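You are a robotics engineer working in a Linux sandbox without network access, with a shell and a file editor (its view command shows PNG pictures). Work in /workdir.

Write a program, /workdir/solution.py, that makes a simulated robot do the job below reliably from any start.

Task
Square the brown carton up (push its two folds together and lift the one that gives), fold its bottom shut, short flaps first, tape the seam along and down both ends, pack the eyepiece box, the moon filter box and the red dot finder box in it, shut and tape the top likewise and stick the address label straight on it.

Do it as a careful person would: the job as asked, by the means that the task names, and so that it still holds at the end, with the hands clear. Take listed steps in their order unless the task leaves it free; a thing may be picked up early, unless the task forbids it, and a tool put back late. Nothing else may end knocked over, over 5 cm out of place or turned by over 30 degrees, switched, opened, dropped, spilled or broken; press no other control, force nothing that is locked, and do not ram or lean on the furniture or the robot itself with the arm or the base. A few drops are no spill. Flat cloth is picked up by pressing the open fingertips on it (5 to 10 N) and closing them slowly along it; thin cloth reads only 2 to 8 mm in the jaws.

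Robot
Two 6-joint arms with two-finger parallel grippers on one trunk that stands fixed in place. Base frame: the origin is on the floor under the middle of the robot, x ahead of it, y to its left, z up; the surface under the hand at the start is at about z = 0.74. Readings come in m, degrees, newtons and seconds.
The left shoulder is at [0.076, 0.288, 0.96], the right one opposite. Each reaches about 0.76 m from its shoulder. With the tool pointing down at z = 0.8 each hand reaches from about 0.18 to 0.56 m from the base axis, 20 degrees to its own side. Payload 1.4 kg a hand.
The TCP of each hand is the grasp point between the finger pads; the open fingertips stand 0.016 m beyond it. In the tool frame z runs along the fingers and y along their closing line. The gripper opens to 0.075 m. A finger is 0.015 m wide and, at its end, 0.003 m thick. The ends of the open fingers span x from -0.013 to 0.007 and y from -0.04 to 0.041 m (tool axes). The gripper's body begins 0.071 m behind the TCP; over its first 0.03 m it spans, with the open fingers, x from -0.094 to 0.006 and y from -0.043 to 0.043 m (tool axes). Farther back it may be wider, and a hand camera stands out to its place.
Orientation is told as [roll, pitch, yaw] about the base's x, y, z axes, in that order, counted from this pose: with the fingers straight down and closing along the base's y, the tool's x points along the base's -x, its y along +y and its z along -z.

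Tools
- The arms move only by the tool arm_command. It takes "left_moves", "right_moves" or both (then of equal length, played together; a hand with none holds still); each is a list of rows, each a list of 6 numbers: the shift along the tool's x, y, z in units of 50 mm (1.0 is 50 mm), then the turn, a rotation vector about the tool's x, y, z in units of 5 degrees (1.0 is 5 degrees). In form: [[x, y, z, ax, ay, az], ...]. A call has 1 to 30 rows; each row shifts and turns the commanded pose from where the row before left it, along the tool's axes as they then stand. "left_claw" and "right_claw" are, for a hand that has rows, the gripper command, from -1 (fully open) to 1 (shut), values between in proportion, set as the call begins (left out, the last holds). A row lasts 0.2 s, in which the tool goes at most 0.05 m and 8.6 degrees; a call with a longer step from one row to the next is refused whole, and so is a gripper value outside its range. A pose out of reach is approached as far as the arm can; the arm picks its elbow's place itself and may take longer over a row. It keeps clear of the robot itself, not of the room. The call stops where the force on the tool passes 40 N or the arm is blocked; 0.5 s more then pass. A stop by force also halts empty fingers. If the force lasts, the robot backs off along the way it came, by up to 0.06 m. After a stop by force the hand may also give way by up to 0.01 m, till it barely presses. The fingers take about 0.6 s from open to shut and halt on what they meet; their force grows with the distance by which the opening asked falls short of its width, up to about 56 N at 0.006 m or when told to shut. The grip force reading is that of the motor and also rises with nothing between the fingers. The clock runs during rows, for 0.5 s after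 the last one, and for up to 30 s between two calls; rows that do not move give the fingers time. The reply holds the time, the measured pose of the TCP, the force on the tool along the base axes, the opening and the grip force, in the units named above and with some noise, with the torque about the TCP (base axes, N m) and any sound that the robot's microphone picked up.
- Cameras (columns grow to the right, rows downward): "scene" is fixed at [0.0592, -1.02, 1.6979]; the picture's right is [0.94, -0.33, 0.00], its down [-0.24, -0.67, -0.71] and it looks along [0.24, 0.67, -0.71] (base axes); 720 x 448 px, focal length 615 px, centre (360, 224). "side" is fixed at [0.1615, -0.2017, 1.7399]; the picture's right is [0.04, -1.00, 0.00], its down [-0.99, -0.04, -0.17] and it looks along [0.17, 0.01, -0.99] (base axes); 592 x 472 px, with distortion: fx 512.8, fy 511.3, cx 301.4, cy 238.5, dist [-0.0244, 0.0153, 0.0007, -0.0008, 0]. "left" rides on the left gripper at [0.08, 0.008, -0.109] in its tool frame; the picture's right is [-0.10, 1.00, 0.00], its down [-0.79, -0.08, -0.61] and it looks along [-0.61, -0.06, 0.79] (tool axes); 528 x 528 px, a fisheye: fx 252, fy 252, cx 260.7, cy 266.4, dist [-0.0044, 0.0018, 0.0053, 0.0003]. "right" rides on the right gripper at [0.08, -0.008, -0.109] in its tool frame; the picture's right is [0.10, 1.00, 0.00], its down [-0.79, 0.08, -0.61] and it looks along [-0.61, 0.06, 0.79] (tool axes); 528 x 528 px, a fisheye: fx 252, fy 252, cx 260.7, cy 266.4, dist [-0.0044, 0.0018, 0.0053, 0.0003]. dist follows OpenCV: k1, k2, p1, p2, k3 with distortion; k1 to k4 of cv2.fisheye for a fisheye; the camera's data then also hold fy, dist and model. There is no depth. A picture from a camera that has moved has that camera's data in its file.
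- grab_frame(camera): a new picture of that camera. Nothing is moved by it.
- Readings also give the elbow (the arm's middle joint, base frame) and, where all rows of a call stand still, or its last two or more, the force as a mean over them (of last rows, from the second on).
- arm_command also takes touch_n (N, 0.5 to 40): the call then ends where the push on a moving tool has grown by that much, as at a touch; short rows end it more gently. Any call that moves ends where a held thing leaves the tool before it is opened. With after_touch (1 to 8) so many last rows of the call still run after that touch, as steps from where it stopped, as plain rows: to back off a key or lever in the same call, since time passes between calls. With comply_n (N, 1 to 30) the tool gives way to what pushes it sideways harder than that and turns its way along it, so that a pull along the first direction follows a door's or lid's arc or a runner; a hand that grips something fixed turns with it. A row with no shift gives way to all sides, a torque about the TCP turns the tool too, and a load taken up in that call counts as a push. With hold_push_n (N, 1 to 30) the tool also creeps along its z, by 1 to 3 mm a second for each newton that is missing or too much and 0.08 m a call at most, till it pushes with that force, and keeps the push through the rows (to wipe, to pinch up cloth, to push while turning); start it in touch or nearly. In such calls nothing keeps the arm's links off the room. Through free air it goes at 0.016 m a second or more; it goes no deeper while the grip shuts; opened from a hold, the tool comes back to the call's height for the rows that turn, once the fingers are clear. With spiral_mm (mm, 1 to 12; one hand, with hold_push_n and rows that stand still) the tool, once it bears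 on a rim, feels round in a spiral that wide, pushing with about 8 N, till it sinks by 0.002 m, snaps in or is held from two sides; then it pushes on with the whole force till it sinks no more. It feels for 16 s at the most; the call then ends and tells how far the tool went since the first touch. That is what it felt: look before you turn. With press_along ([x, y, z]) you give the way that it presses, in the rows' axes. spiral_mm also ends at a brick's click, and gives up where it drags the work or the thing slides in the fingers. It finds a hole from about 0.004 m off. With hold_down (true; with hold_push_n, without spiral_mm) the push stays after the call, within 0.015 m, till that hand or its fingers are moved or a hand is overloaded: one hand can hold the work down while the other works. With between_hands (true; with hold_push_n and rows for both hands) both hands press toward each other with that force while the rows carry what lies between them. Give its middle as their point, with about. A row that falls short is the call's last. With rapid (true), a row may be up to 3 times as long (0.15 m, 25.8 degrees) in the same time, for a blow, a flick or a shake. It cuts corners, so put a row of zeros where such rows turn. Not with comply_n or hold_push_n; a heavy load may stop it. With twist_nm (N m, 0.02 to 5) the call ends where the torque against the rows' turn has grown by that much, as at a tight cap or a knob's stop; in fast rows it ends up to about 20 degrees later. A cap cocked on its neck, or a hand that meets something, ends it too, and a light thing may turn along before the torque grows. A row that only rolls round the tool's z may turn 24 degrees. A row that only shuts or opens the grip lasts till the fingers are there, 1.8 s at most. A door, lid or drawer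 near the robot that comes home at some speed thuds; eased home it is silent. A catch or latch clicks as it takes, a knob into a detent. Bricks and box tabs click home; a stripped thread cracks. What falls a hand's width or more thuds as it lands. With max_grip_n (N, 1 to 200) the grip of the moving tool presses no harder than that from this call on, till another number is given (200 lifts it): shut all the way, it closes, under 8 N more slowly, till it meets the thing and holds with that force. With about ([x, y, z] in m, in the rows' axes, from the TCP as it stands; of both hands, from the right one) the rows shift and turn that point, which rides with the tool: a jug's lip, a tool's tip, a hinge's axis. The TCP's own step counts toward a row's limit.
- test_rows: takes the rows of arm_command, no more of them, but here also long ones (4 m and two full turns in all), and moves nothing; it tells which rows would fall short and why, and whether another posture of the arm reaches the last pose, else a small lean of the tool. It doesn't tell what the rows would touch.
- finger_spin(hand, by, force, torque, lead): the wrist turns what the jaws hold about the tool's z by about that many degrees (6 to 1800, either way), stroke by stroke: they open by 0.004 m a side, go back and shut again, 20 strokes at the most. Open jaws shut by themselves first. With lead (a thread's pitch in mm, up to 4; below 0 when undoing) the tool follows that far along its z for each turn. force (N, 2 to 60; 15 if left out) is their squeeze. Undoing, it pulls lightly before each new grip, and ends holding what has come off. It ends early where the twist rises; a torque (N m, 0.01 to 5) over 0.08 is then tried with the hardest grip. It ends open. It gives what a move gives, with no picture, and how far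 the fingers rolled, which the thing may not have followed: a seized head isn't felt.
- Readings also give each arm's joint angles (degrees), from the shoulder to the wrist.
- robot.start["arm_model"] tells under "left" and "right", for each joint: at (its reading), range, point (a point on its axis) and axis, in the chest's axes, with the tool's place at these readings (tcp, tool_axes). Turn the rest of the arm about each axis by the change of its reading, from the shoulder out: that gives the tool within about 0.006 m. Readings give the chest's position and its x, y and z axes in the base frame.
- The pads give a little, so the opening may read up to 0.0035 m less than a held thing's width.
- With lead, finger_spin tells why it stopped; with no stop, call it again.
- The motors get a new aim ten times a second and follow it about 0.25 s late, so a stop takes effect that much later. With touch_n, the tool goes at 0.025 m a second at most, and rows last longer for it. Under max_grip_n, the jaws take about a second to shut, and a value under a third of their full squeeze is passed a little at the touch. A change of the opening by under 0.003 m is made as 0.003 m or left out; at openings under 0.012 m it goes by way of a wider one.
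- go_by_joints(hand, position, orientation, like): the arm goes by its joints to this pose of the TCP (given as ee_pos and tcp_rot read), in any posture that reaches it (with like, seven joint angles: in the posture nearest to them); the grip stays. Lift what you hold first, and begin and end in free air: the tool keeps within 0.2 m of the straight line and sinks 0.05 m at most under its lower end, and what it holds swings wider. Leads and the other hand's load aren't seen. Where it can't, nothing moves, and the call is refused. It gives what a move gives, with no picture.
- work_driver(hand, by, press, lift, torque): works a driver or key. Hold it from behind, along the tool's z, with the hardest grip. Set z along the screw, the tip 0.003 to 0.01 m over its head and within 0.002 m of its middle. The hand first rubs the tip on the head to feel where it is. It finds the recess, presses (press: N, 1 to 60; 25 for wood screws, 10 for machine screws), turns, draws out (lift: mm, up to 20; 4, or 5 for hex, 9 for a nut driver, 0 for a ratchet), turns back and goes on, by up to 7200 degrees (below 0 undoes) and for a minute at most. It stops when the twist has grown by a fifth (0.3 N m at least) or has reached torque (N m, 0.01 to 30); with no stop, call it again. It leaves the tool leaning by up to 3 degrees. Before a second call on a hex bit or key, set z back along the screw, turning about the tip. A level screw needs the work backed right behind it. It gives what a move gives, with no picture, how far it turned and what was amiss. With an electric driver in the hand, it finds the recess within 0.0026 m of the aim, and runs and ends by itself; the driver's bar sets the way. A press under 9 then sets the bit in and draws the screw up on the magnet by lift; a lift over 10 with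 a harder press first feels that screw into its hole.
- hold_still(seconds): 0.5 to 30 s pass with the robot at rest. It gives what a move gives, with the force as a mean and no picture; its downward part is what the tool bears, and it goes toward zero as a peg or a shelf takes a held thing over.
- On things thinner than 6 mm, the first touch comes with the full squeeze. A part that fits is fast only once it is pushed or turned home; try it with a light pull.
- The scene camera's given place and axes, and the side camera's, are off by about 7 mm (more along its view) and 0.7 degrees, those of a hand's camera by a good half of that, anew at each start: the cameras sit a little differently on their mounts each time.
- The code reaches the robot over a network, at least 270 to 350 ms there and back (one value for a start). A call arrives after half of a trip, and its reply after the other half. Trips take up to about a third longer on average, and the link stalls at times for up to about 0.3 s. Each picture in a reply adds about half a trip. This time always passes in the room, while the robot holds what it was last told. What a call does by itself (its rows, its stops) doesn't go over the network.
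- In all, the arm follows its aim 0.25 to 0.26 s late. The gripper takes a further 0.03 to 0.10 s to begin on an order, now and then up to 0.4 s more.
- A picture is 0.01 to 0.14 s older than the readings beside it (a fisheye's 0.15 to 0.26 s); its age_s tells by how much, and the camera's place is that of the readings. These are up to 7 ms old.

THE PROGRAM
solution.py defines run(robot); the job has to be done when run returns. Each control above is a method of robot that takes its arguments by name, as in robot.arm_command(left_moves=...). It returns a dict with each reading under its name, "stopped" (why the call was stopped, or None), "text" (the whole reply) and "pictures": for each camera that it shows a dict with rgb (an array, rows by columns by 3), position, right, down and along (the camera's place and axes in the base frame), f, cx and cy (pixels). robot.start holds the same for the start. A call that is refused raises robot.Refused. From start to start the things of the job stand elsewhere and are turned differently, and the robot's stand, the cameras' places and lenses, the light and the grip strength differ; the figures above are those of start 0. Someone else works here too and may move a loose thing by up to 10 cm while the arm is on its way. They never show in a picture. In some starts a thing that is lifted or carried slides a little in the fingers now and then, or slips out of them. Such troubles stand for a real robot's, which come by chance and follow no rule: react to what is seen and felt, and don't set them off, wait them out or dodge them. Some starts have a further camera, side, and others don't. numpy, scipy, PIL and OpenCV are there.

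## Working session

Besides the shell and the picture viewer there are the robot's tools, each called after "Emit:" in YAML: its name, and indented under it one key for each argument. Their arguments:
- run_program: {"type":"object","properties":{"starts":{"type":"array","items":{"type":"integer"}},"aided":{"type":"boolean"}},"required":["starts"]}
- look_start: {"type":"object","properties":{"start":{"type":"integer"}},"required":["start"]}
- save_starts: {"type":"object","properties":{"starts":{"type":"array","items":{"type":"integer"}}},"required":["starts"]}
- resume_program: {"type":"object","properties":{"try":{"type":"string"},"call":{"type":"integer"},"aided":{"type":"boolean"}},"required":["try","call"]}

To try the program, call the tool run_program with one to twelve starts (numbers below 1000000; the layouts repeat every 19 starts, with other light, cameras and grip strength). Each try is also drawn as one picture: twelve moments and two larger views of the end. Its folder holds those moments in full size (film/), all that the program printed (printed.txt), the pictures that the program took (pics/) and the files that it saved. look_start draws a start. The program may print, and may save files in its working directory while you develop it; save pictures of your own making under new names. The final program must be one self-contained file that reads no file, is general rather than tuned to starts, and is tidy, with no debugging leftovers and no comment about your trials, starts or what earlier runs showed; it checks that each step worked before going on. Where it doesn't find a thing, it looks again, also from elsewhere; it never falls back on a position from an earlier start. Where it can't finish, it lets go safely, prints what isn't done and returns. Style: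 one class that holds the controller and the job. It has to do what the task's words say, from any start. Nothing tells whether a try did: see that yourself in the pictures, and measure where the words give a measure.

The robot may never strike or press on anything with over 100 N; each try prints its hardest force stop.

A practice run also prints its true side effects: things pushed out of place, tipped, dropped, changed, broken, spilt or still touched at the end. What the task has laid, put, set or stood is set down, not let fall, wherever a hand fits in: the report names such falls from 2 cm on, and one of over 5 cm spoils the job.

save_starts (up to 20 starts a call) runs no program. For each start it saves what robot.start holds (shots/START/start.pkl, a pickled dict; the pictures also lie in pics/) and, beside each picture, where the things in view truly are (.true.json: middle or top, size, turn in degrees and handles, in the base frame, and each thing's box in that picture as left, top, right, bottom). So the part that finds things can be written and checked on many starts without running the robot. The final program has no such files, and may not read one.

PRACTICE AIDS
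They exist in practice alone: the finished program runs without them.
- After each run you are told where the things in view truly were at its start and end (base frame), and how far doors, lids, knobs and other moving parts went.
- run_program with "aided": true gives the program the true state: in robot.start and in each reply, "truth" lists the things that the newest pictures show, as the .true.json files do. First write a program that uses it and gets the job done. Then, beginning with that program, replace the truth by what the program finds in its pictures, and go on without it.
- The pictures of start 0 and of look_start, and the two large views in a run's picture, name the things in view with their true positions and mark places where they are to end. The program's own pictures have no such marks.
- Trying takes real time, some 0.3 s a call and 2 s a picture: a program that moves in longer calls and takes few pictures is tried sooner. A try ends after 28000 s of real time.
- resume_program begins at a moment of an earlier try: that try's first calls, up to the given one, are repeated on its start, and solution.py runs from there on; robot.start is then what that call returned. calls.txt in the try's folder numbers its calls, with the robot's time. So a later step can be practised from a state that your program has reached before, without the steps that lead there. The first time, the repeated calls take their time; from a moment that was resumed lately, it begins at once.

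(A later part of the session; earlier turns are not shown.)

```bash
cd /workdir; cat src/d_planning.py src/e_strokes.py
```

```text
# ---------------------------------------------------------------- planning

ZERO = np.zeros(3)
JOINT_TRAVEL = vec(0.45, 0.4, 0.3, 0.33, 0.33, 0.3)
FEASIBLE = 30

# The point to be at. With a way, the fingertips lead along it; work holds the boxes of the thing being worked on.
Step = namedtuple("Step", "point way force twist work", defaults=(None, ZERO, np.eye(3), ()))


def orientations(step, spins):
    """Orientations of the tool, evenly spread between straight down and level."""
    return np.concatenate([turn(heading(azimuth), lean) @ turn(Z, np.arange(0, 360, 360 / spins)) @ TOOL_DOWN
                           for lean in np.arange(0, 89, step)
                           for azimuth in np.linspace(0, 360, max(1, int(360 * sin(lean) / step)), endpoint=False)])


ANY = orientations(9, 24)
ANY_LEAN = np.degrees(np.arccos(np.minimum(-ANY[:, 2, 2], 1)))


def apart(axes, other):
    """The angle between orientations."""
    return np.degrees(np.arccos(np.clip(((axes * other).sum((-1, -2)) - 1) / 2, -1, 1)))


def clearance(spheres, boxes):
    """The gap from each of an arm's spheres to the boxes. The last eight, above the elbow, can only meet the other arm."""
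    centres, radii = spheres
    gaps = distance(centres, boxes) - radii
    gaps[..., -8:] = 1
    return gaps


def between_spheres(own, other):
    """For each of the own spheres the gap to the nearest of the others."""
    (a, own_radii), (b, other_radii) = own, other
    a, b = np.float32(a), np.float32(b)
    gaps = b @ np.swapaxes(-2 * a, -1, -2)
    gaps += dot(a, a)[..., None, :]
    gaps += dot(b, b)[..., None]
    np.sqrt(np.abs(gaps, out=gaps), out=gaps)
    gaps -= np.float32(other_radii)[:, None]
    return gaps.min(-2) - own_radii


def forearm(spheres):
    """The spheres of the forearm and the elbow, which the robot keeps clear of its other arm even in commanded poses."""
    return spheres[0][..., -17:-8, :], spheres[1][-17:-8]


class Hand:
    """A hand with its opening and what it holds: a thing, given in the tool's frame, of some weight."""

    def __init__(self, name, calibration, width=0.0, held=None, weight=0.0):
        self.name, self.calibration, self.width, self.held, self.weight = name, calibration, width, held, weight
        self.tool = hand_spheres(name, width)
        if held:
            self.tool = np.vstack([self.tool, np.insert(held.points, 3, 0.002, 1)])

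    def set(self, width, held=None, weight=0.0):
        return Hand(self.name, self.calibration, width, held, weight)

    def spheres(self, joints):
        return arm_spheres(self.name, joints, self.tool)

    def order(self, joints):
        """The readings to ask for, so that the joints truly stand so under the load."""
        if self.held:
            arm = forward(self.name, joints)
            joints = joints + levers(arm, arm.tcp + arm.axes @ self.held.centre) @ Z * self.weight / JOINT_STIFFNESS
        return joints - self.calibration.offsets(self.name)


class Reach:
    """A hand that is to pass through steps, in one of the orientations offered, with a point of its tool."""

    def __init__(self, hand, steps, offered, dislike=0, at=ZERO, berth=0.012):
        self.hand, self.steps, self.offered, self.at, self.berth = hand, steps, offered, at, berth
        self.dislike = dislike + np.zeros(len(offered))
        self.axes, self.bias, self.cost = offered[0] if len(offered) == 1 else None, ZERO, np.inf

    def prefer(self, joints):
        """Prefers the orientations in which the first step is a short way from these joint angles."""
        way = norm((self.joints(self.steps[0], self.offered)[0] - joints) * JOINT_TRAVEL)
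        self.dislike = self.dislike + np.nan_to_num(way / 0.6) ** 2

    def shun(self, failed):
        """Dislikes the orientations near those of reaches in which this hand has failed."""
        for reach in failed:
            self.dislike = self.dislike + 6 * np.exp(-(apart(self.offered, reach.axes) / 25) ** 2) * (reach.hand.name == self.hand.name)

    def move_with(self, thing, moved):
        """Shifts and turns the steps along with a thing."""
        twist = moved.axes @ thing.axes.T
        self.steps = [step._replace(point=moved.centre + twist @ (step.point - thing.centre), twist=twist @ step.twist)
                      for step in self.steps]

    def working_point(self, step, axes):
        return axes @ self.at if step.way is None else fingertip(axes, step.way, self.hand.width)

    def joints(self, step, axes=None):
        """The joint angles at the step, and those from which the soft joints give way to them under its force."""
        axes, point = step.twist @ (self.axes if axes is None else axes), step.point + self.bias
        joints = inverse(self.hand.name, point - self.working_point(step, axes), axes)
        return joints, joints + levers(forward(self.hand.name, joints), point) @ step.force / JOINT_STIFFNESS

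    def strain(self):
        """What each orientation costs by dislike, by nearness to the joints' limits and by giving way."""
        cost, fit = np.full(len(self.offered), np.inf), np.flatnonzero(self.dislike < FEASIBLE)
        room, lag = np.full(len(fit), 90.0), np.zeros(len(fit))
        for step in self.steps:
            joints, pushing = self.joints(step, self.offered[fit])
            order = self.hand.order(pushing)
            room = np.minimum(room, np.minimum(leeway(self.hand.order(joints)), leeway(order) + 3))
            lag = np.maximum(lag, norm(forward(self.hand.name, order).tcp - forward(self.hand.name, joints).tcp))
            fit, room, lag = fit[room > 4], room[room > 4], lag[room > 4]
        cost[fit] = self.dislike[fit] + (np.maximum(18 - room, 0) / 6) ** 2 + (np.maximum(lag - 0.085, 0) / 0.022) ** 2
        return cost

    def postures(self, step, axes):
        """The arm's spheres at the step as it truly stands and as it is commanded."""
        joints, pushing = self.joints(step, axes)
        return self.hand.spheres(joints), self.hand.spheres(self.hand.order(pushing))

    def crowding(self, axes, boxes, others):
        """By how much the hand comes too near to the boxes, the work and the other arm, for each orientation."""
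        lacks = [np.zeros((len(axes), 1))]
        for i in range(max(len(places) for places in [self.steps] + others)):
            step = self.steps[min(i, len(self.steps) - 1)]
            spheres, commanded = self.postures(step, axes)
            berth = np.clip(0.13 * norm(spheres[0] - step.point) - 0.003, -0.003, self.berth)
            berth[..., -17:] = np.minimum(berth[..., -17:], 0.012)
            lacks.append(berth - clearance(spheres, boxes + list(step.work)))
            for other, other_commanded in (places[min(i, len(places) - 1)] for places in others):
                lacks += [self.berth - between_spheres(spheres, other), 0.012 - between_spheres(forearm(commanded), other_commanded),
                          0.012 - between_spheres(commanded, forearm(other_commanded))]
        return np.hstack(lacks).max(1)

    def choose(self, strain, boxes, others):
        order, best = np.argsort(strain), (FEASIBLE, None)
        for chunk in np.split(order, [8, 32, *range(96, len(order), 128)]):
            chunk = chunk[strain[chunk] < best[0] - 0.05]
            if len(chunk):
                cost = strain[chunk] + (self.crowding(self.offered[chunk], boxes, others) / 0.003) ** 2
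                best = min(best, (cost.min(), self.offered[chunk[cost.argmin()]]), key=lambda pair: pair[0])
        return best


def plan(reaches, boxes, parked=()):
    """Gives each reach its orientation and returns the cost, which is infinite if they cannot be done."""
    strains, least = {reach: reach.strain() for reach in reaches}, np.inf
    for order in itertools.permutations(reaches):
        others, choices = [[(spheres, spheres)] for spheres in parked], {}
        for reach in order:
            cost, axes = reach.choose(strains[reach], boxes, others)
            if axes is None:
                break
            choices[reach] = cost, axes
            others.append([reach.postures(step, axes) for step in reach.steps])
        if not choices:
            break
        if len(choices) == len(reaches) and sum(cost for cost, _ in choices.values()) < least:
            least = sum(cost for cost, _ in choices.values())
            for reach in reaches:
                reach.cost, reach.axes = choices[reach]
    return least


def resampled(path, count):
    lengths = np.r_[0, np.cumsum(norm(np.diff(path, axis=0) * JOINT_TRAVEL) + 1e-9)]
    return np.transpose([np.interp(np.linspace(0, lengths[-1], count), lengths, joint) for joint in np.transpose(path)])


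def route(hand, start, goal, boxes, other, berth, detour):
    """Joint angles that lead the hand through free air from start to goal, or None."""
    def gaps(joints):
        spheres = hand.spheres(joints)
        return spheres[0], np.minimum(clearance(spheres, boxes), between_spheres(spheres, other))

    def free(joints):
        centres, gap = gaps(joints)
        needed = np.min([0.1 * norm(centres - place) + room - 0.004 for place, room in ends], 0)
        return (gap > np.minimum(needed, berth)).all(-1)

    ends, nodes, chance = [gaps(start), gaps(goal)], [], np.random.default_rng(0)
    for arm in (forward(hand.name, start), forward(hand.name, goal)):
        for back, up in ((0.04, 0), (0.09, 0), (0, 0.05), (0, 0.11), (0, 0.18), (0.05, 0.05), (0.07, 0.12)):
            nodes.append(inverse(hand.name, arm.tcp - back * arm.axes[:, 2] + up * Z, arm.axes))
    high = [nodes[3], nodes[10], start, goal, inverse(hand.name, vec(0.3, 0.3 * SIDE[hand.name], 1.05), TOOL_DOWN)]
    high = np.array([node for node in high if np.isfinite(node).all()])
    scatter = chance.dirichlet(np.full(len(high), 0.5), 240) @ high + chance.normal(0, detour, (240, 6))
    nodes = np.vstack([nodes, scatter])
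    nodes = nodes[leeway(hand.order(nodes)) > 3]
    nodes = np.vstack([start, goal, nodes[free(nodes)][:int(300 * detour)]])
    lengths, checked = norm((nodes[:, None] - nodes) * JOINT_TRAVEL) + 0.03, set()
    while len(checked) < 2000 * detour:
        before, path = dijkstra(lengths, indices=1, return_predecessors=True)[1], [0]
        if before[0] < 0:
            break
        while path[-1] != 1:
            path.append(before[path[-1]])
        for edge in zip(path, path[1:]):
            if edge not in checked:
                checked.add(edge)
                if not free(np.linspace(*nodes[list(edge)], int(lengths[edge] / 0.018) + 2)).all():
                    lengths[edge] = lengths[edge[::-1]] = np.inf
                    break
        else:
            return nodes[path]
    return None


# ---------------------------------------------------------------- what the hands do to the carton

CORNER, FLAPS = 6, 7
FAR, LEFT_END, NEAR, RIGHT_END = range(4)
ENDS = LEFT_END, RIGHT_END
GROUND, OVERLAP = TABLE + PLY, 0.032
FOLDED = 39  # A long flap that rests at this angle can be pressed shut from above.
STANDING, RESTING = TABLE + HINGE[0] + FLAP, TABLE + LID


def lying(carton, corner):
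    """The carton on its long wall, with that wall where it is and the next one at this angle."""
    def rise(angle):
        return WIDTH / 2 * (heading(carton.yaw) * cos(angle) + Z * sin(angle))

    return carton.changed([0, 1, 2, CORNER], [*(carton.centre + rise(corner) - rise(carton.state[CORNER])), corner])


def folds(carton):
    """The middles of the fold that stays on the table and of the opposite one, which rises."""
    diagonal = carton.axes @ (LENGTH / 2 * X + WIDTH / 2 * heading(carton.state[CORNER]))
    return carton.centre - diagonal, carton.centre + diagonal


def flaps_at(carton, flaps, angle):
    return carton.changed([FLAPS + flap for flap in flaps], angle)


def leaning(about, angles, axes):
    """Each of the orientations, turned by each of the angles."""
    return (turn(about, np.array(angles, float))[:, None] @ axes).reshape(-1, 3, 3)


BOTH_WAYS = leaning(Z, (0, 180), TOOL_DOWN)


def dragging(hands, carton, target):
    """Two fingertips press on the flat carton and draw it to the target."""
    reaches = []
    for name, along in ((LEFT, -0.1), (RIGHT, 0.11)):
        start, end = (each.centre + along * heading(each.yaw) + 0.005 * Z for each in (carton, target))
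        steps = [Step(start + 0.03 * Z, -Z), Step(start, -Z), Step(start, -Z, -6 * Z),
                 Step(end, -Z, -6 * Z + 2 * unit(end - start)), Step(end, -Z), Step(end + 0.03 * Z, -Z)]
        reaches.append(Reach(hands[name].set(0), steps, ANY, ((1 + ANY[:, 2, 2]) / 0.15) ** 2))
    return reaches


def squaring(hands, carton, slant=-7):
    """One fingertip on the table pushes the low fold; the other, at a slant, pushes the opposite fold towards it and lifts it."""
    along, across, start = heading(carton.yaw), heading(carton.yaw + 90), carton.state[CORNER]
    steps, slanted = {}, turn(across, (slant - 6) * (start < 15))
    for name, fold, way in zip(HANDS, folds(carton) - vec(PLY, 0.008)[:, None] * Z, (along, -along)):
        steps[name] = [Step(fold - 0.013 * way + 0.025 * Z, -Z), Step(fold - 0.013 * way, -Z, -2.5 * Z)]
    steps[LEFT] += [steps[LEFT][1], steps[LEFT][1]._replace(force=3 * along - 2.5 * Z)]
    steps[RIGHT] += [Step(fold + shift * along + 0.001 * Z, -Z) for shift in (0.013, -0.013 - OVERLAP)]
    for corner, push, shift, lean in ((2, 12, 0, 0), (5, 14, 0, 0), (6.5, 22, 0, 0), (7, 27, 0, 0), (12, 25, 0, 0), (22, 18, 0, 0),
                                      (32, 13, 0, 0), (45, 10, 0, 0), (60, 6, 0, 0), (72, 4, 0, 0), (83, 3, 0, 2),
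                                      (83, 3, 0.001, 4), (86, 3, 0.07, 15), (100, 3, 0.1, 24), (114, 3, 0.1, 26)):
        low, high = folds(lying(carton, max(corner, start))) + shift * along
        push = min(push, 500 / start) * unit(high - low)
        steps[LEFT].append(Step(low + 0.014 * Z, along, push * (X + Y), turn(across, -lean)) if shift else
                           Step(low, along, push - 2 * Z, turn(across, -lean)))
        steps[RIGHT].append(Step(high - 0.008 * Z, -along, 0.4 * Z - push))
    steps[RIGHT][:9] = [step._replace(twist=slanted) for step in steps[RIGHT][:9]]
    pitches, reaches = np.arange(-16, 17, 4), []
    for name, lean in ((LEFT, -30), (RIGHT, 6)):
        offered = leaning(along, pitches, turn(across, lean) @ turn(Z, carton.yaw + 90) @ BOTH_WAYS)
        reaches.append(Reach(hands[name].set(0), steps[name], offered, np.repeat(pitches / 8, 2) ** 2, berth=0.008))
    return reaches


def overbending(hands, carton):
    """The fingers' slanted back takes the upper fold far past square; the other hand keeps the carton from sliding."""
    along, across, low, start = heading(carton.yaw), heading(carton.yaw + 90), folds(carton)[0], carton.state[CORNER]
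    stop, presser = [], []
    for corner, gap, force, lean, back, lift in (
            (start, 0.025, 0, 20, 0.02, 0.025), (start, 0.003, 0, 20, 0.01, 0), (start, 0, 1.5, 20, 0, 0),
            (max(start + 9, 80), 0, 3, 10, 0, 0), (95, 0, 4, 0, 0, 0), (110, 0, 5, -18, 0, 0), (110, 0, 5, -24, 0.02, 0.012),
            (112, 0, 5, -26, 0.14, 0.12), (125, 0, 6, -26, 0.15, 0.13), (138, 0, 6, -26, 0.15, 0.13),
            (115, 0, 1, -24, 0.15, 0.13), (90, 0.005, 0, -20, 0.15, 0.13), (80, 0.03, 0, -20, 0.15, 0.13)):
        bent, twist = lying(carton, corner), turn(across, lean)
        way = twist @ unit(-0.9 * along - Z)
        stop.append(Step(low - back * along + lift * Z, along, (force / 2 * along - 2 * Z) * (back == 0), work=bent.boxes))
        presser.append(Step(folds(bent)[1] - (PLY + gap) * way, None, force * way, twist))
    square_on, angles = turn(Z, carton.yaw) @ BOTH_WAYS[1], range(-24, 25, 6)
    offered = leaning(along, angles, leaning(Z, angles, square_on))
    return [Reach(hands[LEFT].set(0), stop, ANY, berth=0.004),
            Reach(hands[RIGHT].set(0), presser, offered, (apart(offered, square_on) / 12) ** 2, vec(-0.035, 0, -0.004))]


def between(start, end, share):
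    return start.changed(slice(6), start.state[:6] + share * (end.state[:6] - start.state[:6]))


def raising(start, end, bend):
    """The poses in which the carton is taken from lying to standing, at first with its upper flap bent out a little."""
    poses = []
    for share in np.linspace(0, 1, 7)[1:]:
        carton = between(start, end, share)
        roll = carton.state[5]
        poses.append(carton.changed(2, TABLE + (end.centre[2] - TABLE) * cos(roll) + (start.centre[2] - TABLE) * sin(roll) + 0.008))
    return [flaps_at(start, [NEAR], -bend), *poses, end]


def laying(start, end):
    """The poses in which the carton, tilted onto one of its open flaps, is drawn along and then rolled over that flap."""
    def on_foot(share, roll, lift=0.0):
        pose = between(start, end, share).changed(5, roll)
        return pose.changed(slice(3), (1 - share) * feet[0] + share * feet[1] - pose.axes @ foot + lift * Z)

    foot = vec(0, -WIDTH / 2 - PLY, STANDING - TABLE)
    feet = [(carton.centre + carton.axes @ foot) * (X + Y) + TABLE * Z for carton in (start, end)]
    return [on_foot(*pose) for pose in ((0, 180), (0.15, 170), (0.55, 164), (1, 160), (1, 150, -0.002), (1, 138, -0.003),
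                                        (1, 126, -0.003), (1, 113), (1, 100), (1, 90))]


def pinching(hand, cartons, flap, aside):
    """A hand takes a long flap by its free edge, holds it while the carton passes through these poses, and leaves."""
    def step(carton, out):
        centre, _, axes = carton.boxes[4 + flap]
        return Step(centre + axes @ vec(aside, 0, out), twist=axes * vec(1, -1, 1), work=carton.boxes)

    steps = [step(cartons[0], 0.065), *(step(carton, 0.018) for carton in cartons), step(cartons[-1], 0.065)]
    reach = Reach(hand.set(0.045), steps, leaning(Y, range(-77, 78, 7), BOTH_WAYS))
    wrist = np.degrees(reach.joints(steps[1], reach.offered)[0][:, 4])
    reach.dislike += np.nan_to_num(np.maximum(abs(wrist - 90) - 45, 0) / 10) ** 2
    return reach


def waiting(hand, work=()):
    """A hand that keeps out of the way on its own side."""
    return Reach(hand, [Step(vec(0.33, 0.33 * SIDE[hand.name] - 0.07, 1.03), work=work)], ANY, 1 + ANY[:, 2, 2], berth=0.03)


def squeezing(hands, cartons, pivot, follow):
    """Two fingertips take the carton by its short walls, between which it is free to swing, and carry it along."""
    reaches = []
    for name in HANDS:
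        side, steps, dislike = np.sign(cartons[0].axes[1, 0]) * SIDE[name], [], 0
        for carton, gap, push in [(cartons[0], 0.025, 0), (cartons[0], 0, 0), *((each, 0, 6.5) for each in cartons), (cartons[-1], 0.025, 0)]:
            centre, _, axes = carton.boxes[LEFT_END if side > 0 else RIGHT_END]
            inward, twist = axes[:, 1], turn(Z, follow * wrapped(carton.yaw - cartons[0].yaw))
            face = centre + axes @ vec(side * pivot[1], -PLY / 2, pivot[2])
            steps.append(Step(face - gap * inward, inward, push * (0.1 * Z - side * carton.axes[:, 0]), twist,
                              [Box(face + 0.1 * inward, vec(0.17 if pivot.any() else 0.09, 0.1, 0.17), axes)]))
            slant = np.abs(inward @ twist @ ANY)  # Only a corner of the fingertip lets the carton swing.
            dislike = np.maximum(dislike, (np.maximum(vec(0.25, 0.4, 0.6) - slant, 0) ** 2).sum(1) / (0.08 if pivot.any() else 0.2) ** 2)
        reaches.append(Reach(hands[name].set(0), steps, ANY, dislike))
    return reaches


class Fold(Reach):
    """A fingertip that folds an upper flap from where it stands to a goal. Open jaws push with a pad, which does not slip."""

    def __init__(self, hand, carton, flap, goal, radius, aside=0.0):
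        self.carton, self.flap, self.goal, self.radius, self.aside = carton, flap, goal, radius, aside
        self.start, self.out = carton.state[FLAPS + flap], -carton.boxes[flap].axes[:, 1]
        self.effort = 0.0 if flap in ENDS else 3.0  # The steps are planned for a stiff crease.
        steps = [self.step(self.start, 0.014, 0.028), self.step(self.start, 0.012)]
        steps += [self.step(angle) for angle in np.linspace(self.start + 15, goal, 5)]
        dislike = 0
        if hand.width:
            askew, lean = np.abs(cross(self.out, Z) @ ANY)[:, 1], -(self.out @ ANY)[:, 2]
            dislike = (askew / 0.25) ** 2 + ((lean - 0.35) / 0.12) ** 2 + (np.maximum(ANY_LEAN - 50, 0) / 8) ** 2
        super().__init__(hand, steps, ANY, dislike, berth=0.008)

    def step(self, angle, gap=0.0, beyond=0.0):
        boxes = flaps_at(self.carton, [self.flap], angle).boxes
        centre, _, axes = boxes[4 + self.flap]
        point = centre + axes @ vec(self.aside, PLY / 2 + gap, self.radius + beyond - FLAP / 2)
        force = np.interp(angle, (0, 15, 45, 80), (0.5, 6.5, 6, 3.5)) if self.start < 20 else 2.5
        force = -(force + self.effort) * (gap == 0) * (axes[:, 1] + np.interp(angle, (15, 50), (0.3, 0)) * Z)
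        return Step(point, -axes[:, 1], force, turn(axes[:, 0], np.interp(angle, (100, 150), (0, -16))), boxes)

    def working_point(self, step, axes):
        outward = axes[..., 1] * np.sign(axes[..., 1] @ self.out)[..., None]
        return fingertip(axes, step.way) + outward * (self.hand.width / 2 + 0.002 * (self.hand.width > 0))

    def angle(self, point):
        """The flap's angle when the fingertip is at the point."""
        centre, _, axes = flaps_at(self.carton, [self.flap], 0).boxes[4 + self.flap]
        _, out, up = (point - centre) @ axes + vec(0, PLY / 2, FLAP / 2)
        return np.degrees(np.arctan2(-out, up) + PLY / self.radius)


class Brace(Reach):
    """A fingertip across the carton from a fold, which takes that fold's push."""

    def __init__(self, hand, fold):
        opposite, self.fold = (fold.flap + 2) % 4, fold
        centre, _, axes = fold.carton.boxes[opposite]
        self.point = centre + axes @ vec(fold.aside, -PLY / 2, 0.07 if fold.carton.state[FLAPS + opposite] < 10 else 0.038)
        super().__init__(hand, [self.step(0, 0.016, 0.028), self.step(0, 0.012), self.step(20)], ANY,
                         (np.maximum(ANY_LEAN - 62, 0) / 8) ** 2, berth=0.008)

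    def step(self, angle, gap=0.0, beyond=0.0):
        way, pushing = self.fold.out, self.fold.step(angle, gap)
        return Step(self.point - gap * way + beyond * Z, way, -way * dot(pushing.force, way), work=pushing.work)


def folding(hands, carton, pusher, flap):
    """One hand folds a flap and the other braces the carton, so that their pushes cancel but for a twist towards square."""
    aside = np.clip(0.0008 * (90 - carton.state[CORNER]), -0.007, 0.007) * (flap in ENDS)
    fold = Fold(hands[pusher].set(0.03), carton, flap, 98 if flap in ENDS else 90, 0.06, aside)
    return [fold, Brace(hands[OTHER[pusher]].set(0), fold)]


def overfolding(hands, carton):
    """The two hands take both short flaps so far in that they spring back to level."""
    return [Fold(hands[name].set(0), carton, flap, 152, 0.053) for name, flap in zip(HANDS, ENDS)]


# ---------------------------------------------------------------- what the hands do with the tape gun and the goods

GUN_WEIGHT, HANDLE, GUN_OPENING, ROLLER_RADIUS = 4.5, 0.022, 0.056, 0.012
HOVER, PINCH = 0.012, vec(0, 0.016 - LABEL[1] / 2, 0)
TAPING_GRIP = vec(-0.05, -0.018, -0.005), turn(Y, -10) @ BOTH_WAYS[1]
TURNING_GRIP = vec(-0.085, -0.018, -0.005), BOTH_WAYS[0]
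# Along, across, above the table, and how far a box may dip. The short flaps swing in past the stack and over the flat box.
STOWAGE = {"eyepiece box": (0.005, 0.023, 0.012, [0]), "moon filter box": (-0.051, 0.041, 0.023, [0, 6, 12, 18]),
           "red dot finder box": (0, 0.015, 0.051, [0])}
STOWING_GRIPS = (0, 0.024), (8, 0.022), (13, 0.017), (17, 0.013)
END, TOP = LENGTH / 2 + PLY + ROLLER_RADIUS, LID + ROLLER_RADIUS


def in_tool(thing, tcp, axes):
    return thing.posed((thing.centre - tcp) @ axes, axes.T @ thing.axes)


def taking(hand, things, grip):
    """Down to the grip (a place and an orientation in the thing's frame) on the thing in each of these poses."""
    steps = [Step(thing.centre + thing.axes @ grip[0] + up * Z, twist=thing.axes, work=thing.boxes) for thing in things for up in (0.06, 0)]
    return Reach(hand, steps, grip[1][None], berth=0.008)


def placing(hand, things):
    """The held thing through these poses."""
    return Reach(hand, [Step(thing.centre, twist=thing.axes) for thing in things], hand.held.axes.T[None], at=hand.held.centre, berth=0.008)


def raised(thing, height):
    return thing.changed(2, thing.centre[2] + height)


def lifted(step, height, share=0.0):
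    """The step this much higher, with a share of its force."""
    return step._replace(point=step.point + height * Z, force=share * step.force)


def roller_step(carton, along, up, tilt, push=0.0, press=0.0):
    """The gun's roller along the seam from the middle and above the top; the gun leans forward by the tilt."""
    seam, level = heading(carton.yaw), turn(Z, carton.yaw)
    return Step(carton.centre + along * seam + (TOP + up) * Z, None, push * seam - press * Z,
                level @ turn(Y, tilt) @ np.column_stack([-Z, -X, Y]))


def taping(hands, carton):
    """The gun's way up the first end and on, with the other hand on both flaps; then the rest, with it beside the seam."""
    def rolling(*steps):
        return Reach(gun, [roller_step(carton, *step) for step in steps], held.axes.T[None], at=held.centre + held.axes @ ROLLER)

    def holding(along, across, press, push=0, way=-Z):
        return Step(carton.centre + level @ vec(along, across, LID), way, level @ vec(push, 0, -press), work=shut)

    level, shut = turn(Z, carton.yaw), flaps_at(carton, range(4), 90).boxes
    held = hands[RIGHT].held or in_tool(Thing(gun_parts, ZERO), *TAPING_GRIP)
    gun = hands[RIGHT].set(HANDLE, held, GUN_WEIGHT)
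    gun.tool = np.vstack([gun.tool, [*(held.centre + held.axes @ BUTT), 0.036]])  # The robot keeps wide of its other arm.
    astride, wide, close = holding(0.055, 0, 14, way=None), holding(0.08, -0.057, 9), holding(0.08, -0.03, 14, 2.5)
    return ([rolling((-END - 0.025, 0.015, -10), (-END - 0.025, -0.07, -10), (-END, -0.07, -10, 7), (-END, -0.047, -10, 7, -2),
                     (-END, -0.024, -10, 7, -2), (-END, -0.018, -10, 1.5), (0.022 - END, 0.001, -10, 0.5),
                     (0.027 - END, 0, -10, 1, 6), (-0.05, 0, -4, 0.7, 7)),
             Reach(hands[LEFT].set(0.072), [lifted(astride, 0.075), lifted(astride, 0.007, 0.5), astride],
                   leaning(level[:, 1], range(-60, 61, 6), level @ BOTH_WAYS), at=vec(-0.003, 0, TIP + 0.003))],
            [rolling((-0.05, 0, -4, 1, 7), (0, 0, 15, 1, 7), (0.04, 0, 30, 1, 7), (0.075, 0, 42, 1, 7),
                     (END - ROLLER_RADIUS - 0.005, 0, 42, 0, 6), (END, -0.026, 49), (END, -0.026, 49, -6.5, 1), (END, -0.076, 49, -6.5, 2),
                     (END, -0.07, 32, -4), (END, -0.065, 22, -4), (END + 0.025, -0.055, 36)),
             Reach(hands[LEFT].set(0), [lifted(holding(0.08, -0.1, 0), 0.075)] * 3 + [lifted(wide, 0.02), wide, lifted(close, 0.02), close], ANY)])


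def box_grip(box, lean, inset):
    """A grip on the upper sides of a box, this far from the end that is on the side of the hand's camera."""
    size = box.state[6:]
    return vec(0, size[1] / 2 - min(inset, size[1] / 4), size[2] / 2 + 0.004 + 0.0002 * max(lean, 0)), turn(X, lean) @ np.column_stack([Y, X, -Z])


def stowing(hand, carton, along, across, bottom, dips):
    """Ways to lower the held box across the carton, with the camera outside on the far side, each after what it costs."""
    size, end, side = hand.held.state[6:], np.sign(hand.held.axes[0, 1]), np.sign(carton.axes[:, 1] @ (carton.centre - vec(0.06, 0.3, 0)))
    for tilt, dip in itertools.product((0, -4, 4, -9, 9, -15, 15, -21, 21), dips):
        z = TABLE + bottom + size[2] / 2 * cos(tilt) + size[0] / 2 * abs(sin(tilt))
        poses = [hand.held.changed(slice(6), (*(carton.centre + carton.axes @ vec(along, side * across * share, 0))[:2], height,
                                              carton.yaw + 90 - 90 * side * end, tilt + more * np.sign(tilt), end * dip))
                 for share, height, more in ((0.3, 0.975, 15), (1, 0.87, 6), (1, z + HOVER, 0))]
        yield (tilt / 10) ** 2 + (dip / 18) ** 2, placing(hand, poses)


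def label_grip(azimuth, flip):
    """An orientation, in the label's axes, of jaws that close on its faces."""
    return turn(Z, azimuth) @ turn(Y, flip) @ np.column_stack([-X, Z, Y])


def by_free_end(hand, label, grip, places, pitches, work=()):
    """Fingers at places (back, up) from the label's free end, which they bend up by one of the pitches."""
    steps = [Step(label.centre + label.axes @ (PINCH - back * grip[:, 2] + up * Z), twist=label.axes, work=work) for back, up in places]
    return Reach(hand, steps, leaning(X, -pitches, grip), ((pitches - pitches[0]) / 25) ** 2, TIP * Z, 0.008)


def peeling(hand, feeder, grip):
    return by_free_end(hand.set(0.036), feeder, grip, ((0.04, 0), (0, 0), (0.002, 0.022), (0.025, 0.1)), np.arange(10, 46, 5), feeder.boxes[1:])


def labelling(hand, label, grip):
    """Fingers that lay the label down, its far end first, and draw back from it."""
    return by_free_end(hand.set(0), label, grip, ((-0.005, 0.11), (-0.005, 0.05), (-0.002, 0.028), (0, 0.016), (0.035, 0.018), (0.06, 0.06)),
                       np.arange(20, 46, 5))


def pressing(hand, label, places, force):
    """Open fingertips that press on the label at each of the places along it."""
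    steps = []
    for along in places:
        point = label.centre + along * label.axes[:, 1]
        steps += [Step(point + 0.018 * Z), Step(point, force=-force * Z), Step(point + 0.018 * Z)]
    offered = leaning(label.axes[:, 0], range(-48, 49, 6), turn(Z, label.yaw + 90) @ BOTH_WAYS)
    return Reach(hand.set(0.04), steps, offered, ((1 + offered[:, 2, 2]) / 0.2) ** 2, vec(-0.003, 0, TIP))
```

```bash
cd /workdir; cat src/f_control.py
```

```text
# ---------------------------------------------------------------- the controller and the job

FAST, STEADY, GENTLE = 0.24, 0.09, 0.045
FLEX = vec(0.18, 0.07, 0.05, 0.07, 0.25, 0.2)  # By this share of its lag a loaded joint stays behind its reading.
JOINT_FRICTION = np.radians([0.22, 0.55, 0.55, 0.45, 0.4, 0.4])
SURVEY = (((0.33, 0.2, 1.02), (0, -10, 0)), ((0.42, 0.25, 0.96), (0, 0, 0)), ((0.4, 0.15, 1.0), (-40, -20, 0)),
          ((0.38, 0.1, 1.0), (-30, -15, 20)), ((0.4, 0.1, 1.0), (-85, -45, 0)))
SIDES = {LEFT: vec(-0.3, 1, 1.1), RIGHT: vec(0.1, -1, 1.1)}
OTHER_SIDES = {LEFT: vec(-0.6, 0.5, 1.3), RIGHT: vec(-0.7, -0.6, 1.2)}
ABOVE = {LEFT: Z, RIGHT: SIDES[RIGHT]}

Load = namedtuple("Load", "name hand origin opening")


class Unfinished(Exception):
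    """A step that could not be done."""


class Job:
    def __init__(self, robot):
        self.robot, self.reading = robot, robot.start
        self.calibration = Calibration()
        self.hands = {name: Hand(name, self.calibration, OPEN) for name in HANDS}
        self.aim = {name: self.read_joints(name) for name in HANDS}
        self.play = {name: np.zeros(6) for name in HANDS}
        self.things = {name: Thing(parts, (0.15, 0.41, TABLE)) for name, parts in (("table", table_parts), ("wall", wall_parts))}
        self.sounds, self.astray, self.load, self.gun_home, self.packed = "", set(), None, None, []
        self.begun, self.failed = (), ()
        self.scene_eye = vec(*robot.start["pictures"]["scene"]["position"])

    # ------------------------------------------------------------ moving

    def call(self, control, **arguments):
        try:
            reply = getattr(self.robot, control)(**arguments)
        except self.robot.Refused as refusal:
            raise Unfinished(f"the robot refused {control}: {refusal}") from refusal
        self.reading, self.sounds = {**self.reading, **reply}, self.sounds + reply.get("heard", "")
        return reply

    def read_joints(self, name):
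        axes = Rotation.from_euler("xyz", self.reading[f"{name}_tcp_rot"], degrees=True).as_matrix() @ TOOL_DOWN
        return inverse(name, vec(*self.reading[f"{name}_ee_pos"]), axes)

    def joints(self, name):
        return self.read_joints(name) + self.calibration.offsets(name)

    def arm(self, name):
        return forward(name, self.joints(name))

    def spheres(self, name):
        return self.hands[name].spheres(self.joints(name))

    def boxes(self, *but):
        return TRUNK + [box for name, thing in self.things.items() if name not in but for box in thing.boxes]

    def move(self, paths, speed=FAST, rest=0, **options):
        """Leads the tools straight from one set of joint angles to the next. Returns whether nothing stopped them."""
        if not all(np.isfinite(path).all() for path in paths.values()):
            raise Unfinished("a place is out of reach")
        poses, aims = {}, {}
        for name, path in paths.items():
            aims[name] = [self.aim[name]]
            for order in self.hands[name].order(np.array(path)):
                change = order - aims[name][-1] + self.play[name]
                self.play[name] = np.clip(self.play[name] + 2 * change, -JOINT_FRICTION, JOINT_FRICTION)
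                aims[name].append(order + self.play[name])
            poses[name] = forward(name, np.array(aims[name]))
        spin = min(42, 15 + 150 * speed)
        times = np.max([np.maximum(norm(np.diff(arm.tcp, axis=0)) / speed, apart(arm.axes[1:], arm.axes[:-1]) / spin)
                        for arm in poses.values()], 0)
        times = np.r_[0, np.cumsum(times + 1e-6)]
        ticks = np.r_[np.linspace(0, times[-1], int(times[-1] / 0.2) + 2), [times[-1]] * rest]
        rows = {}
        for name, arm in poses.items():
            tcp, axes = interp1d(times, arm.tcp, axis=0)(ticks), Slerp(times, Rotation.from_matrix(arm.axes))(ticks)
            rows[name] = np.hstack([axes[:-1].inv().apply(np.diff(tcp, axis=0)) / 0.05,
                                    (axes[:-1].inv() * axes[1:]).as_rotvec(degrees=True) / 5])
            self.aim[name] = aims[name][-1]
        for first in range(0, len(ticks) - 1, 30):
            moves = {f"{name}_moves": rows[name][first:first + 30].tolist() for name in paths}
            claws = {f"{name}_claw": 1 if self.hands[name].held else 1 - 2 * self.hands[name].width / OPEN for name in paths}
            reply = self.call("arm_command", **moves, **claws, **options)
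            ended = reply["stopped"] or "out of reach" in reply["text"]
            if ended:
                self.astray.update(HANDS if reply["stopped"] else paths)
                self.aim.update({name: self.read_joints(name) for name in (HANDS if reply["stopped"] else paths)})
            self.check_hold()
            if ended:
                return False
        return True

    def check_hold(self):
        """Ends the step if the load has slipped out of the fingers, and notes that it lies somewhere below them."""
        if self.load and self.reading[f"{self.load.hand}_grip_width"] < self.hands[self.load.hand].width - 0.008:
            (name, hand, origin, opening), self.load = self.load, None
            arm = self.arm(hand)
            self.things[name] = origin.changed(slice(2), (arm.tcp + arm.axes @ self.hands[hand].held.centre)[:2])
            self.hands[hand] = self.hands[hand].set(opening)
            raise Unfinished(f"the {name} slipped out of the fingers")

    def routes(self, goals):
        """Moves that bring the hands to their goals through free air: together if they can, else one by one."""
        boxes = self.boxes()
        for care, order in itertools.product(((0.025, 0.2), (0.008, 0.22), (0.008, 0.4)), itertools.permutations(goals)):
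            now, paths = {name: self.joints(name) for name in HANDS}, {}
            for name in order:
                other = OTHER[name]
                path = route(self.hands[name], now[name], goals[name], boxes, self.hands[other].spheres(now[other]), *care)
                if path is None:
                    break
                paths[name], now[name] = resampled(path, 30), goals[name]
            else:
                if len(paths) == 2:
                    gaps = between_spheres(*(self.hands[name].spheres(path) for name, path in paths.items())).min(1)
                    if gaps.min() > min(0.03, gaps[0] - 0.003, gaps[-1] - 0.003):
                        return [paths]
                return [{name: path} for name, path in paths.items()]
        raise Unfinished("no free way was found for the hands")

    def travel(self, goals, rest=0):
        for _ in range(3):
            if all(self.move({name: path[1:] for name, path in paths.items()}, rest=rest) for paths in self.routes(goals)):
                for name in self.astray & set(goals):  # After a stop the commanded pose is known only roughly.
                    self.astray.remove(name)
                    aim = forward(name, self.aim[name])
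                    angles = Rotation.from_matrix(aim.axes @ TOOL_DOWN).as_euler("xyz", degrees=True)
                    self.call("go_by_joints", hand=name, position=aim.tcp.tolist(), orientation=angles.tolist())
                return
        raise Unfinished("the hands were stopped on their way")

    def plan(self, *reaches, but=(), beside=False):
        """Plans the reaches among all things but the named ones and, if asked, beside the other hand as it stands."""
        parked = [self.spheres(OTHER[reaches[0].hand.name])] if beside else []
        for reach in reaches:
            reach.prefer(self.joints(reach.hand.name))
            reach.shun(self.failed)
        return plan(reaches, self.boxes(*but), parked)

    def approach(self, reaches, rest=0):
        """Brings the hands of planned reaches to their first steps."""
        if any(reach.axes is None for reach in reaches):
            raise Unfinished("the hands cannot get at the work")
        self.hands.update({reach.hand.name: reach.hand for reach in reaches})
        self.travel({reach.hand.name: reach.joints(reach.steps[0])[0] for reach in reaches}, rest)

    def begin(self, *reaches):
        """Begins a piece of work, and keeps its reaches in mind in case it fails."""
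        self.approach(reaches)
        self.begun = reaches

    def where(self, reach, step, flex=0):
        """Where the point is that the hand is to bring to the step."""
        name = reach.hand.name
        arm = forward(name, self.joints(name) - flex * (self.aim[name] - self.read_joints(name)))
        return arm.tcp + reach.working_point(step, arm.axes)

    def follow(self, steps, speed=GENTLE, gain=0.0, rest=0, **options):
        """Takes each reach through its steps; with a gain, makes up for that share of the miss from then on."""
        done = self.move({reach.hand.name: [reach.joints(step)[1] for step in path] for reach, path in steps.items()},
                         speed, rest, **options)
        for reach, path in steps.items():
            reach.bias = np.clip(reach.bias + np.dot(gain, path[-1].point - self.where(reach, path[-1])), -0.03, 0.03)
        return done

    def settle(self, steps, speed=GENTLE, within=0.0025):
        """Brings each reach exactly to its step in free air."""
        for _ in range(3):
            self.follow({reach: [step] for reach, step in steps.items()}, speed, gain=0.8)
            if all(norm(step.point - self.where(reach, step)) < within for reach, step in steps.items()):
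                return

    def feel(self, steps, speed=0.035):
        """Presses on each step's place and, along the force, takes where the hand comes to rest for that place."""
        self.follow({reach: [step] for reach, step in steps.items()}, speed)
        for reach, step in steps.items():
            way = unit(step.force)
            reach.bias = reach.bias + way * dot(self.where(reach, step) - step.point - reach.bias, way)

    def withdraw(self, shifts, speed=0.12):
        """Shifts hands from where they are, with no push left in them."""
        goals = {name: inverse(name, self.arm(name).tcp + shift, self.arm(name).axes) for name, shift in shifts.items()}
        for _ in range(2):
            if self.move({name: [goal] for name, goal in goals.items() if np.isfinite(goal).all()}, speed):
                return

    def carry_on(self, reaches, first, last=None, speed=GENTLE, **options):
        return self.follow({reach: reach.steps[first:last] for reach in reaches}, speed, **options)

    # ------------------------------------------------------------ looking

    def view(self, camera):
        picture = self.call("grab_frame", camera=camera)["pictures"][camera]
        view = View(camera, picture, self.read_joints(camera) if camera in HANDS else None)
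        view.readings = {name: (self.hands[name], self.read_joints(name)) for name in HANDS}
        return view

    def sight(self, views):
        sight = Sight(views, self.calibration)
        for view in sight.views:
            spheres = [hand.spheres(joints + self.calibration.offsets(name)) for name, (hand, joints) in view.readings.items()]
            view.mask(*(np.concatenate(column) for column in zip(*spheres)))
        return sight

    def face(self, target, sides, away):
        """Turns the hands' cameras to the target, as nearly as can be from the given sides."""
        at, reaches = vec(0.04, 0, away), []
        for name, side in sides.items():
            toward = ANY @ unit(vec(0.08, 0, -0.109) - at)
            reaches.append(Reach(self.hands[name], [Step(target)], ANY, 12 * (1 - toward @ unit(side)), at, 0.03))
            reaches[-1].prefer(self.joints(name))
        line = Rotation.align_vectors([self.scene_eye - target], [X])[0].as_matrix()
        parked = [self.spheres(name) for name in HANDS if name not in sides]
        for clear in ([Box(target + 0.3 * line[:, 0], vec(0.3, 0.04, 0.04), line)], []):
            if plan(reaches, self.boxes() + clear, parked) < FEASIBLE:
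                self.approach(reaches, rest=1)
                return

    def look(self, target, sides=SIDES, away=0.21):
        self.face(target, sides, away)
        return self.glance(sides)

    def glance(self, names=HANDS):
        return self.sight([self.view(camera) for camera in (*names, "scene")])

    def find_things(self, sight):
        """Each thing as the pictures show it, with the share of its outline that was found."""
        found = {name: self.find_box(sight, name) for name in GOODS}
        red = sight.spot("red", 0.03, (0.15, -0.7, 0.79), (0.7, -0.25, 0.79))
        for name, guess, spans in (
                ("board", Thing(solid, found["moon filter box"][0].centre * (X + Y) + (TABLE + BOARD[2] / 2) * Z,
                                found["eyepiece box"][0].yaw, shape=BOARD), (0.016, 0.016, 10)),
                ("gun", Thing(gun_parts, (red[0] + 0.03, red[1], TABLE + 0.029), colour="red"), (0.11, 0.06, 30)),
                ("feeder", Thing(feeder_parts, (0.55, 0.18, TABLE + 0.075), -90, colour="white"), (0.15, 0.18, 45)),
                ("sign", Thing(sign_parts, (0.65, -0.15, TABLE), colour="white"), (0.15, 0.2, 0)),
                ("carton", Thing(carton_parts, (0.42, -0.2, GROUND + 0.0026), -80, 0, 90, [2] + [0] * 8), (0.15, 0.15, 30))):
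            found[name] = sight.locate([guess], spans, others=[box for thing, _ in found.values() for box in thing.boxes])
        return found

    @staticmethod
    def find_box(sight, name):
        size, colour = GOODS[name]
        z = TABLE + BOARD[2] + size[2] / 2
        place = sight.spot(colour, 0.02, (0.15, -0.15, z), (0.65, 0.5, z))
        return sight.locate([Thing(solid, place, shape=size, colour=colour)], (0.016, 0.016, 90), count=2)

    def find_table(self, sight):
        """Finds the table's front edge and its end at the wall, which lie at about the same distances from the card."""
        table = Thing(table_parts, self.things["sign"].centre + vec(-0.385, 0.64, 0))
        for index in (0, 1):
            table = sight.scan(table, index, table.state[index] + np.arange(-0.06, 0.06, 0.004), self.boxes("table", "wall"))
        self.things.update(table=table, wall=Thing(wall_parts, table.centre))

    def survey(self):
        """Looks at the table from several places, finds all things and calibrates the arms by what they saw."""
        for shift in (ZERO, vec(-0.04, 0.03, 0.04)):
            views = []
            for position, (yaw, pitch, roll) in SURVEY:
                self.travel({name: inverse(name, (position + shift) * vec(1, side, 1) + 0.07 * (side - 1) * Y,
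                                           turn(Z, side * yaw) @ turn(Y, pitch) @ turn(X, side * roll) @ TOOL_DOWN)
                             for name, side in SIDE.items()}, rest=1)
                views += [self.view(name) for name in HANDS]
            for name in HANDS:
                self.calibration.learn_mounting([view for view in views if view.name == name])
            sight = self.sight(views + [self.view("scene")])
            sight.tie()
            found = self.find_things(sight)
            things, scores = sight.fit([thing for thing, _ in found.values()], [ON_TABLE] * len(found),
                                       reaches=(8, 6, 4, 3, 2, 2), keep=True)
            if min(scores) > 0.4:
                sight.teach(self.calibration)
                self.things.update(zip(found, things))
                self.find_table(sight)
                return
        raise Unfinished("not all things were found on the table")

    def find_carton(self, sight, guesses, spans, scans):
        others, lies, opened = self.boxes("carton", "table"), guesses[0].state[5] > 0, len(guesses) > 1 or guesses[0].state[CORNER] > 15
        spread = np.r_[ON_TABLE + (0, 0, 0.005 * (lies and opened), 0), 0, 0, 5 * opened, [0 if lies else 3] * 8]
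        carton, score = sight.locate(guesses, spans, spread, others, 5 if len(guesses) > 1 else 2)
        if scans:
            for index, values in scans:
                carton = sight.scan(carton, index, values, others)
            (carton,), (score,) = sight.fit([carton], [spread], others)
        if lies:
            corner = np.clip(carton.state[CORNER], 2, 135)
            carton = carton.changed([2, CORNER], (GROUND + WIDTH / 2 * sin(corner), corner))
        return carton, score

    def track(self, *guesses, scans=(), instead=None, sides=SIDES, away=0.21):
        """Finds the carton near one of the guesses, or else as it is instead; scans holds (index, values) for unsure angles."""
        self.carton = guesses[0]
        for sides, least, turned in ((sides, 0.46, 35), (OTHER_SIDES, 0.38, 90)):
            sight, fits = self.look(self.carton.centre + 0.03 * Z, sides, away), []
            for spans in ((0.035, 0.035, 10), (0.14, 0.14, turned)):
                fits += [self.find_carton(sight, guesses, spans, scans)] + [self.find_carton(sight, [each], spans, ()) for each in [instead] if each]
                carton, score = max(fits, key=lambda pair: pair[1])
                if score > 0.5:
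                    break
            if score > least:
                self.carton = carton
                return sight
        raise Unfinished("the carton was lost from sight")

    def find(self, name, hand):
        """Finds a loose thing anew: near where it was, or else anywhere around."""
        thing, others = self.things[name], self.boxes(name, "table")
        for sides, least in (({hand: SIDES[hand]}, 0.42), (OTHER_SIDES, 0.33), (ABOVE, 0.3)):
            sight, spread = self.look(thing.centre, sides, 0.17), ON_TABLE + (0, 0, 0.004 * (name in GOODS and len(sides) > 1), 0)
            fits = [sight.locate([thing], (0.028, 0.028, 25), spread, others)]
            if fits[0][1] < 0.6:
                fits.append(sight.locate([thing], (0.13, 0.13, 90), spread, others, 5))
            found, score = max(fits, key=lambda pair: pair[1])
            if score > least:
                if len(sides) > 1 or norm(found.centre - thing.centre) < 0.03:
                    self.things[name] = found
                    return
                thing = found
        raise Unfinished(f"the {name} was lost from sight")

    def aim_at(self, name, reach):
        """Looks at a thing from the first step of the reach, and fits the reach to where its hand sees the thing."""
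        self.settle({reach: reach.steps[0]})
        thing, sight, others = self.things[name], self.glance([reach.hand.name]), self.boxes(name, "table")
        found, score = sight.locate([thing], (0.014, 0.014, 6), others=others, count=2)
        if score < 0.45:
            found, score = max((found, score), sight.locate([thing], (0.11, 0.11, 20), others=others), key=lambda pair: pair[1])
        if score < 0.3 or norm(found.centre - thing.centre) > 0.025 or abs(found.yaw - thing.yaw) > 12:
            raise Unfinished(f"the {name} is no longer where it was")
        reach.move_with(thing, found)
        return found

    @property
    def carton(self):
        return self.things["carton"]

    @carton.setter
    def carton(self, carton):
        self.things["carton"] = carton
```

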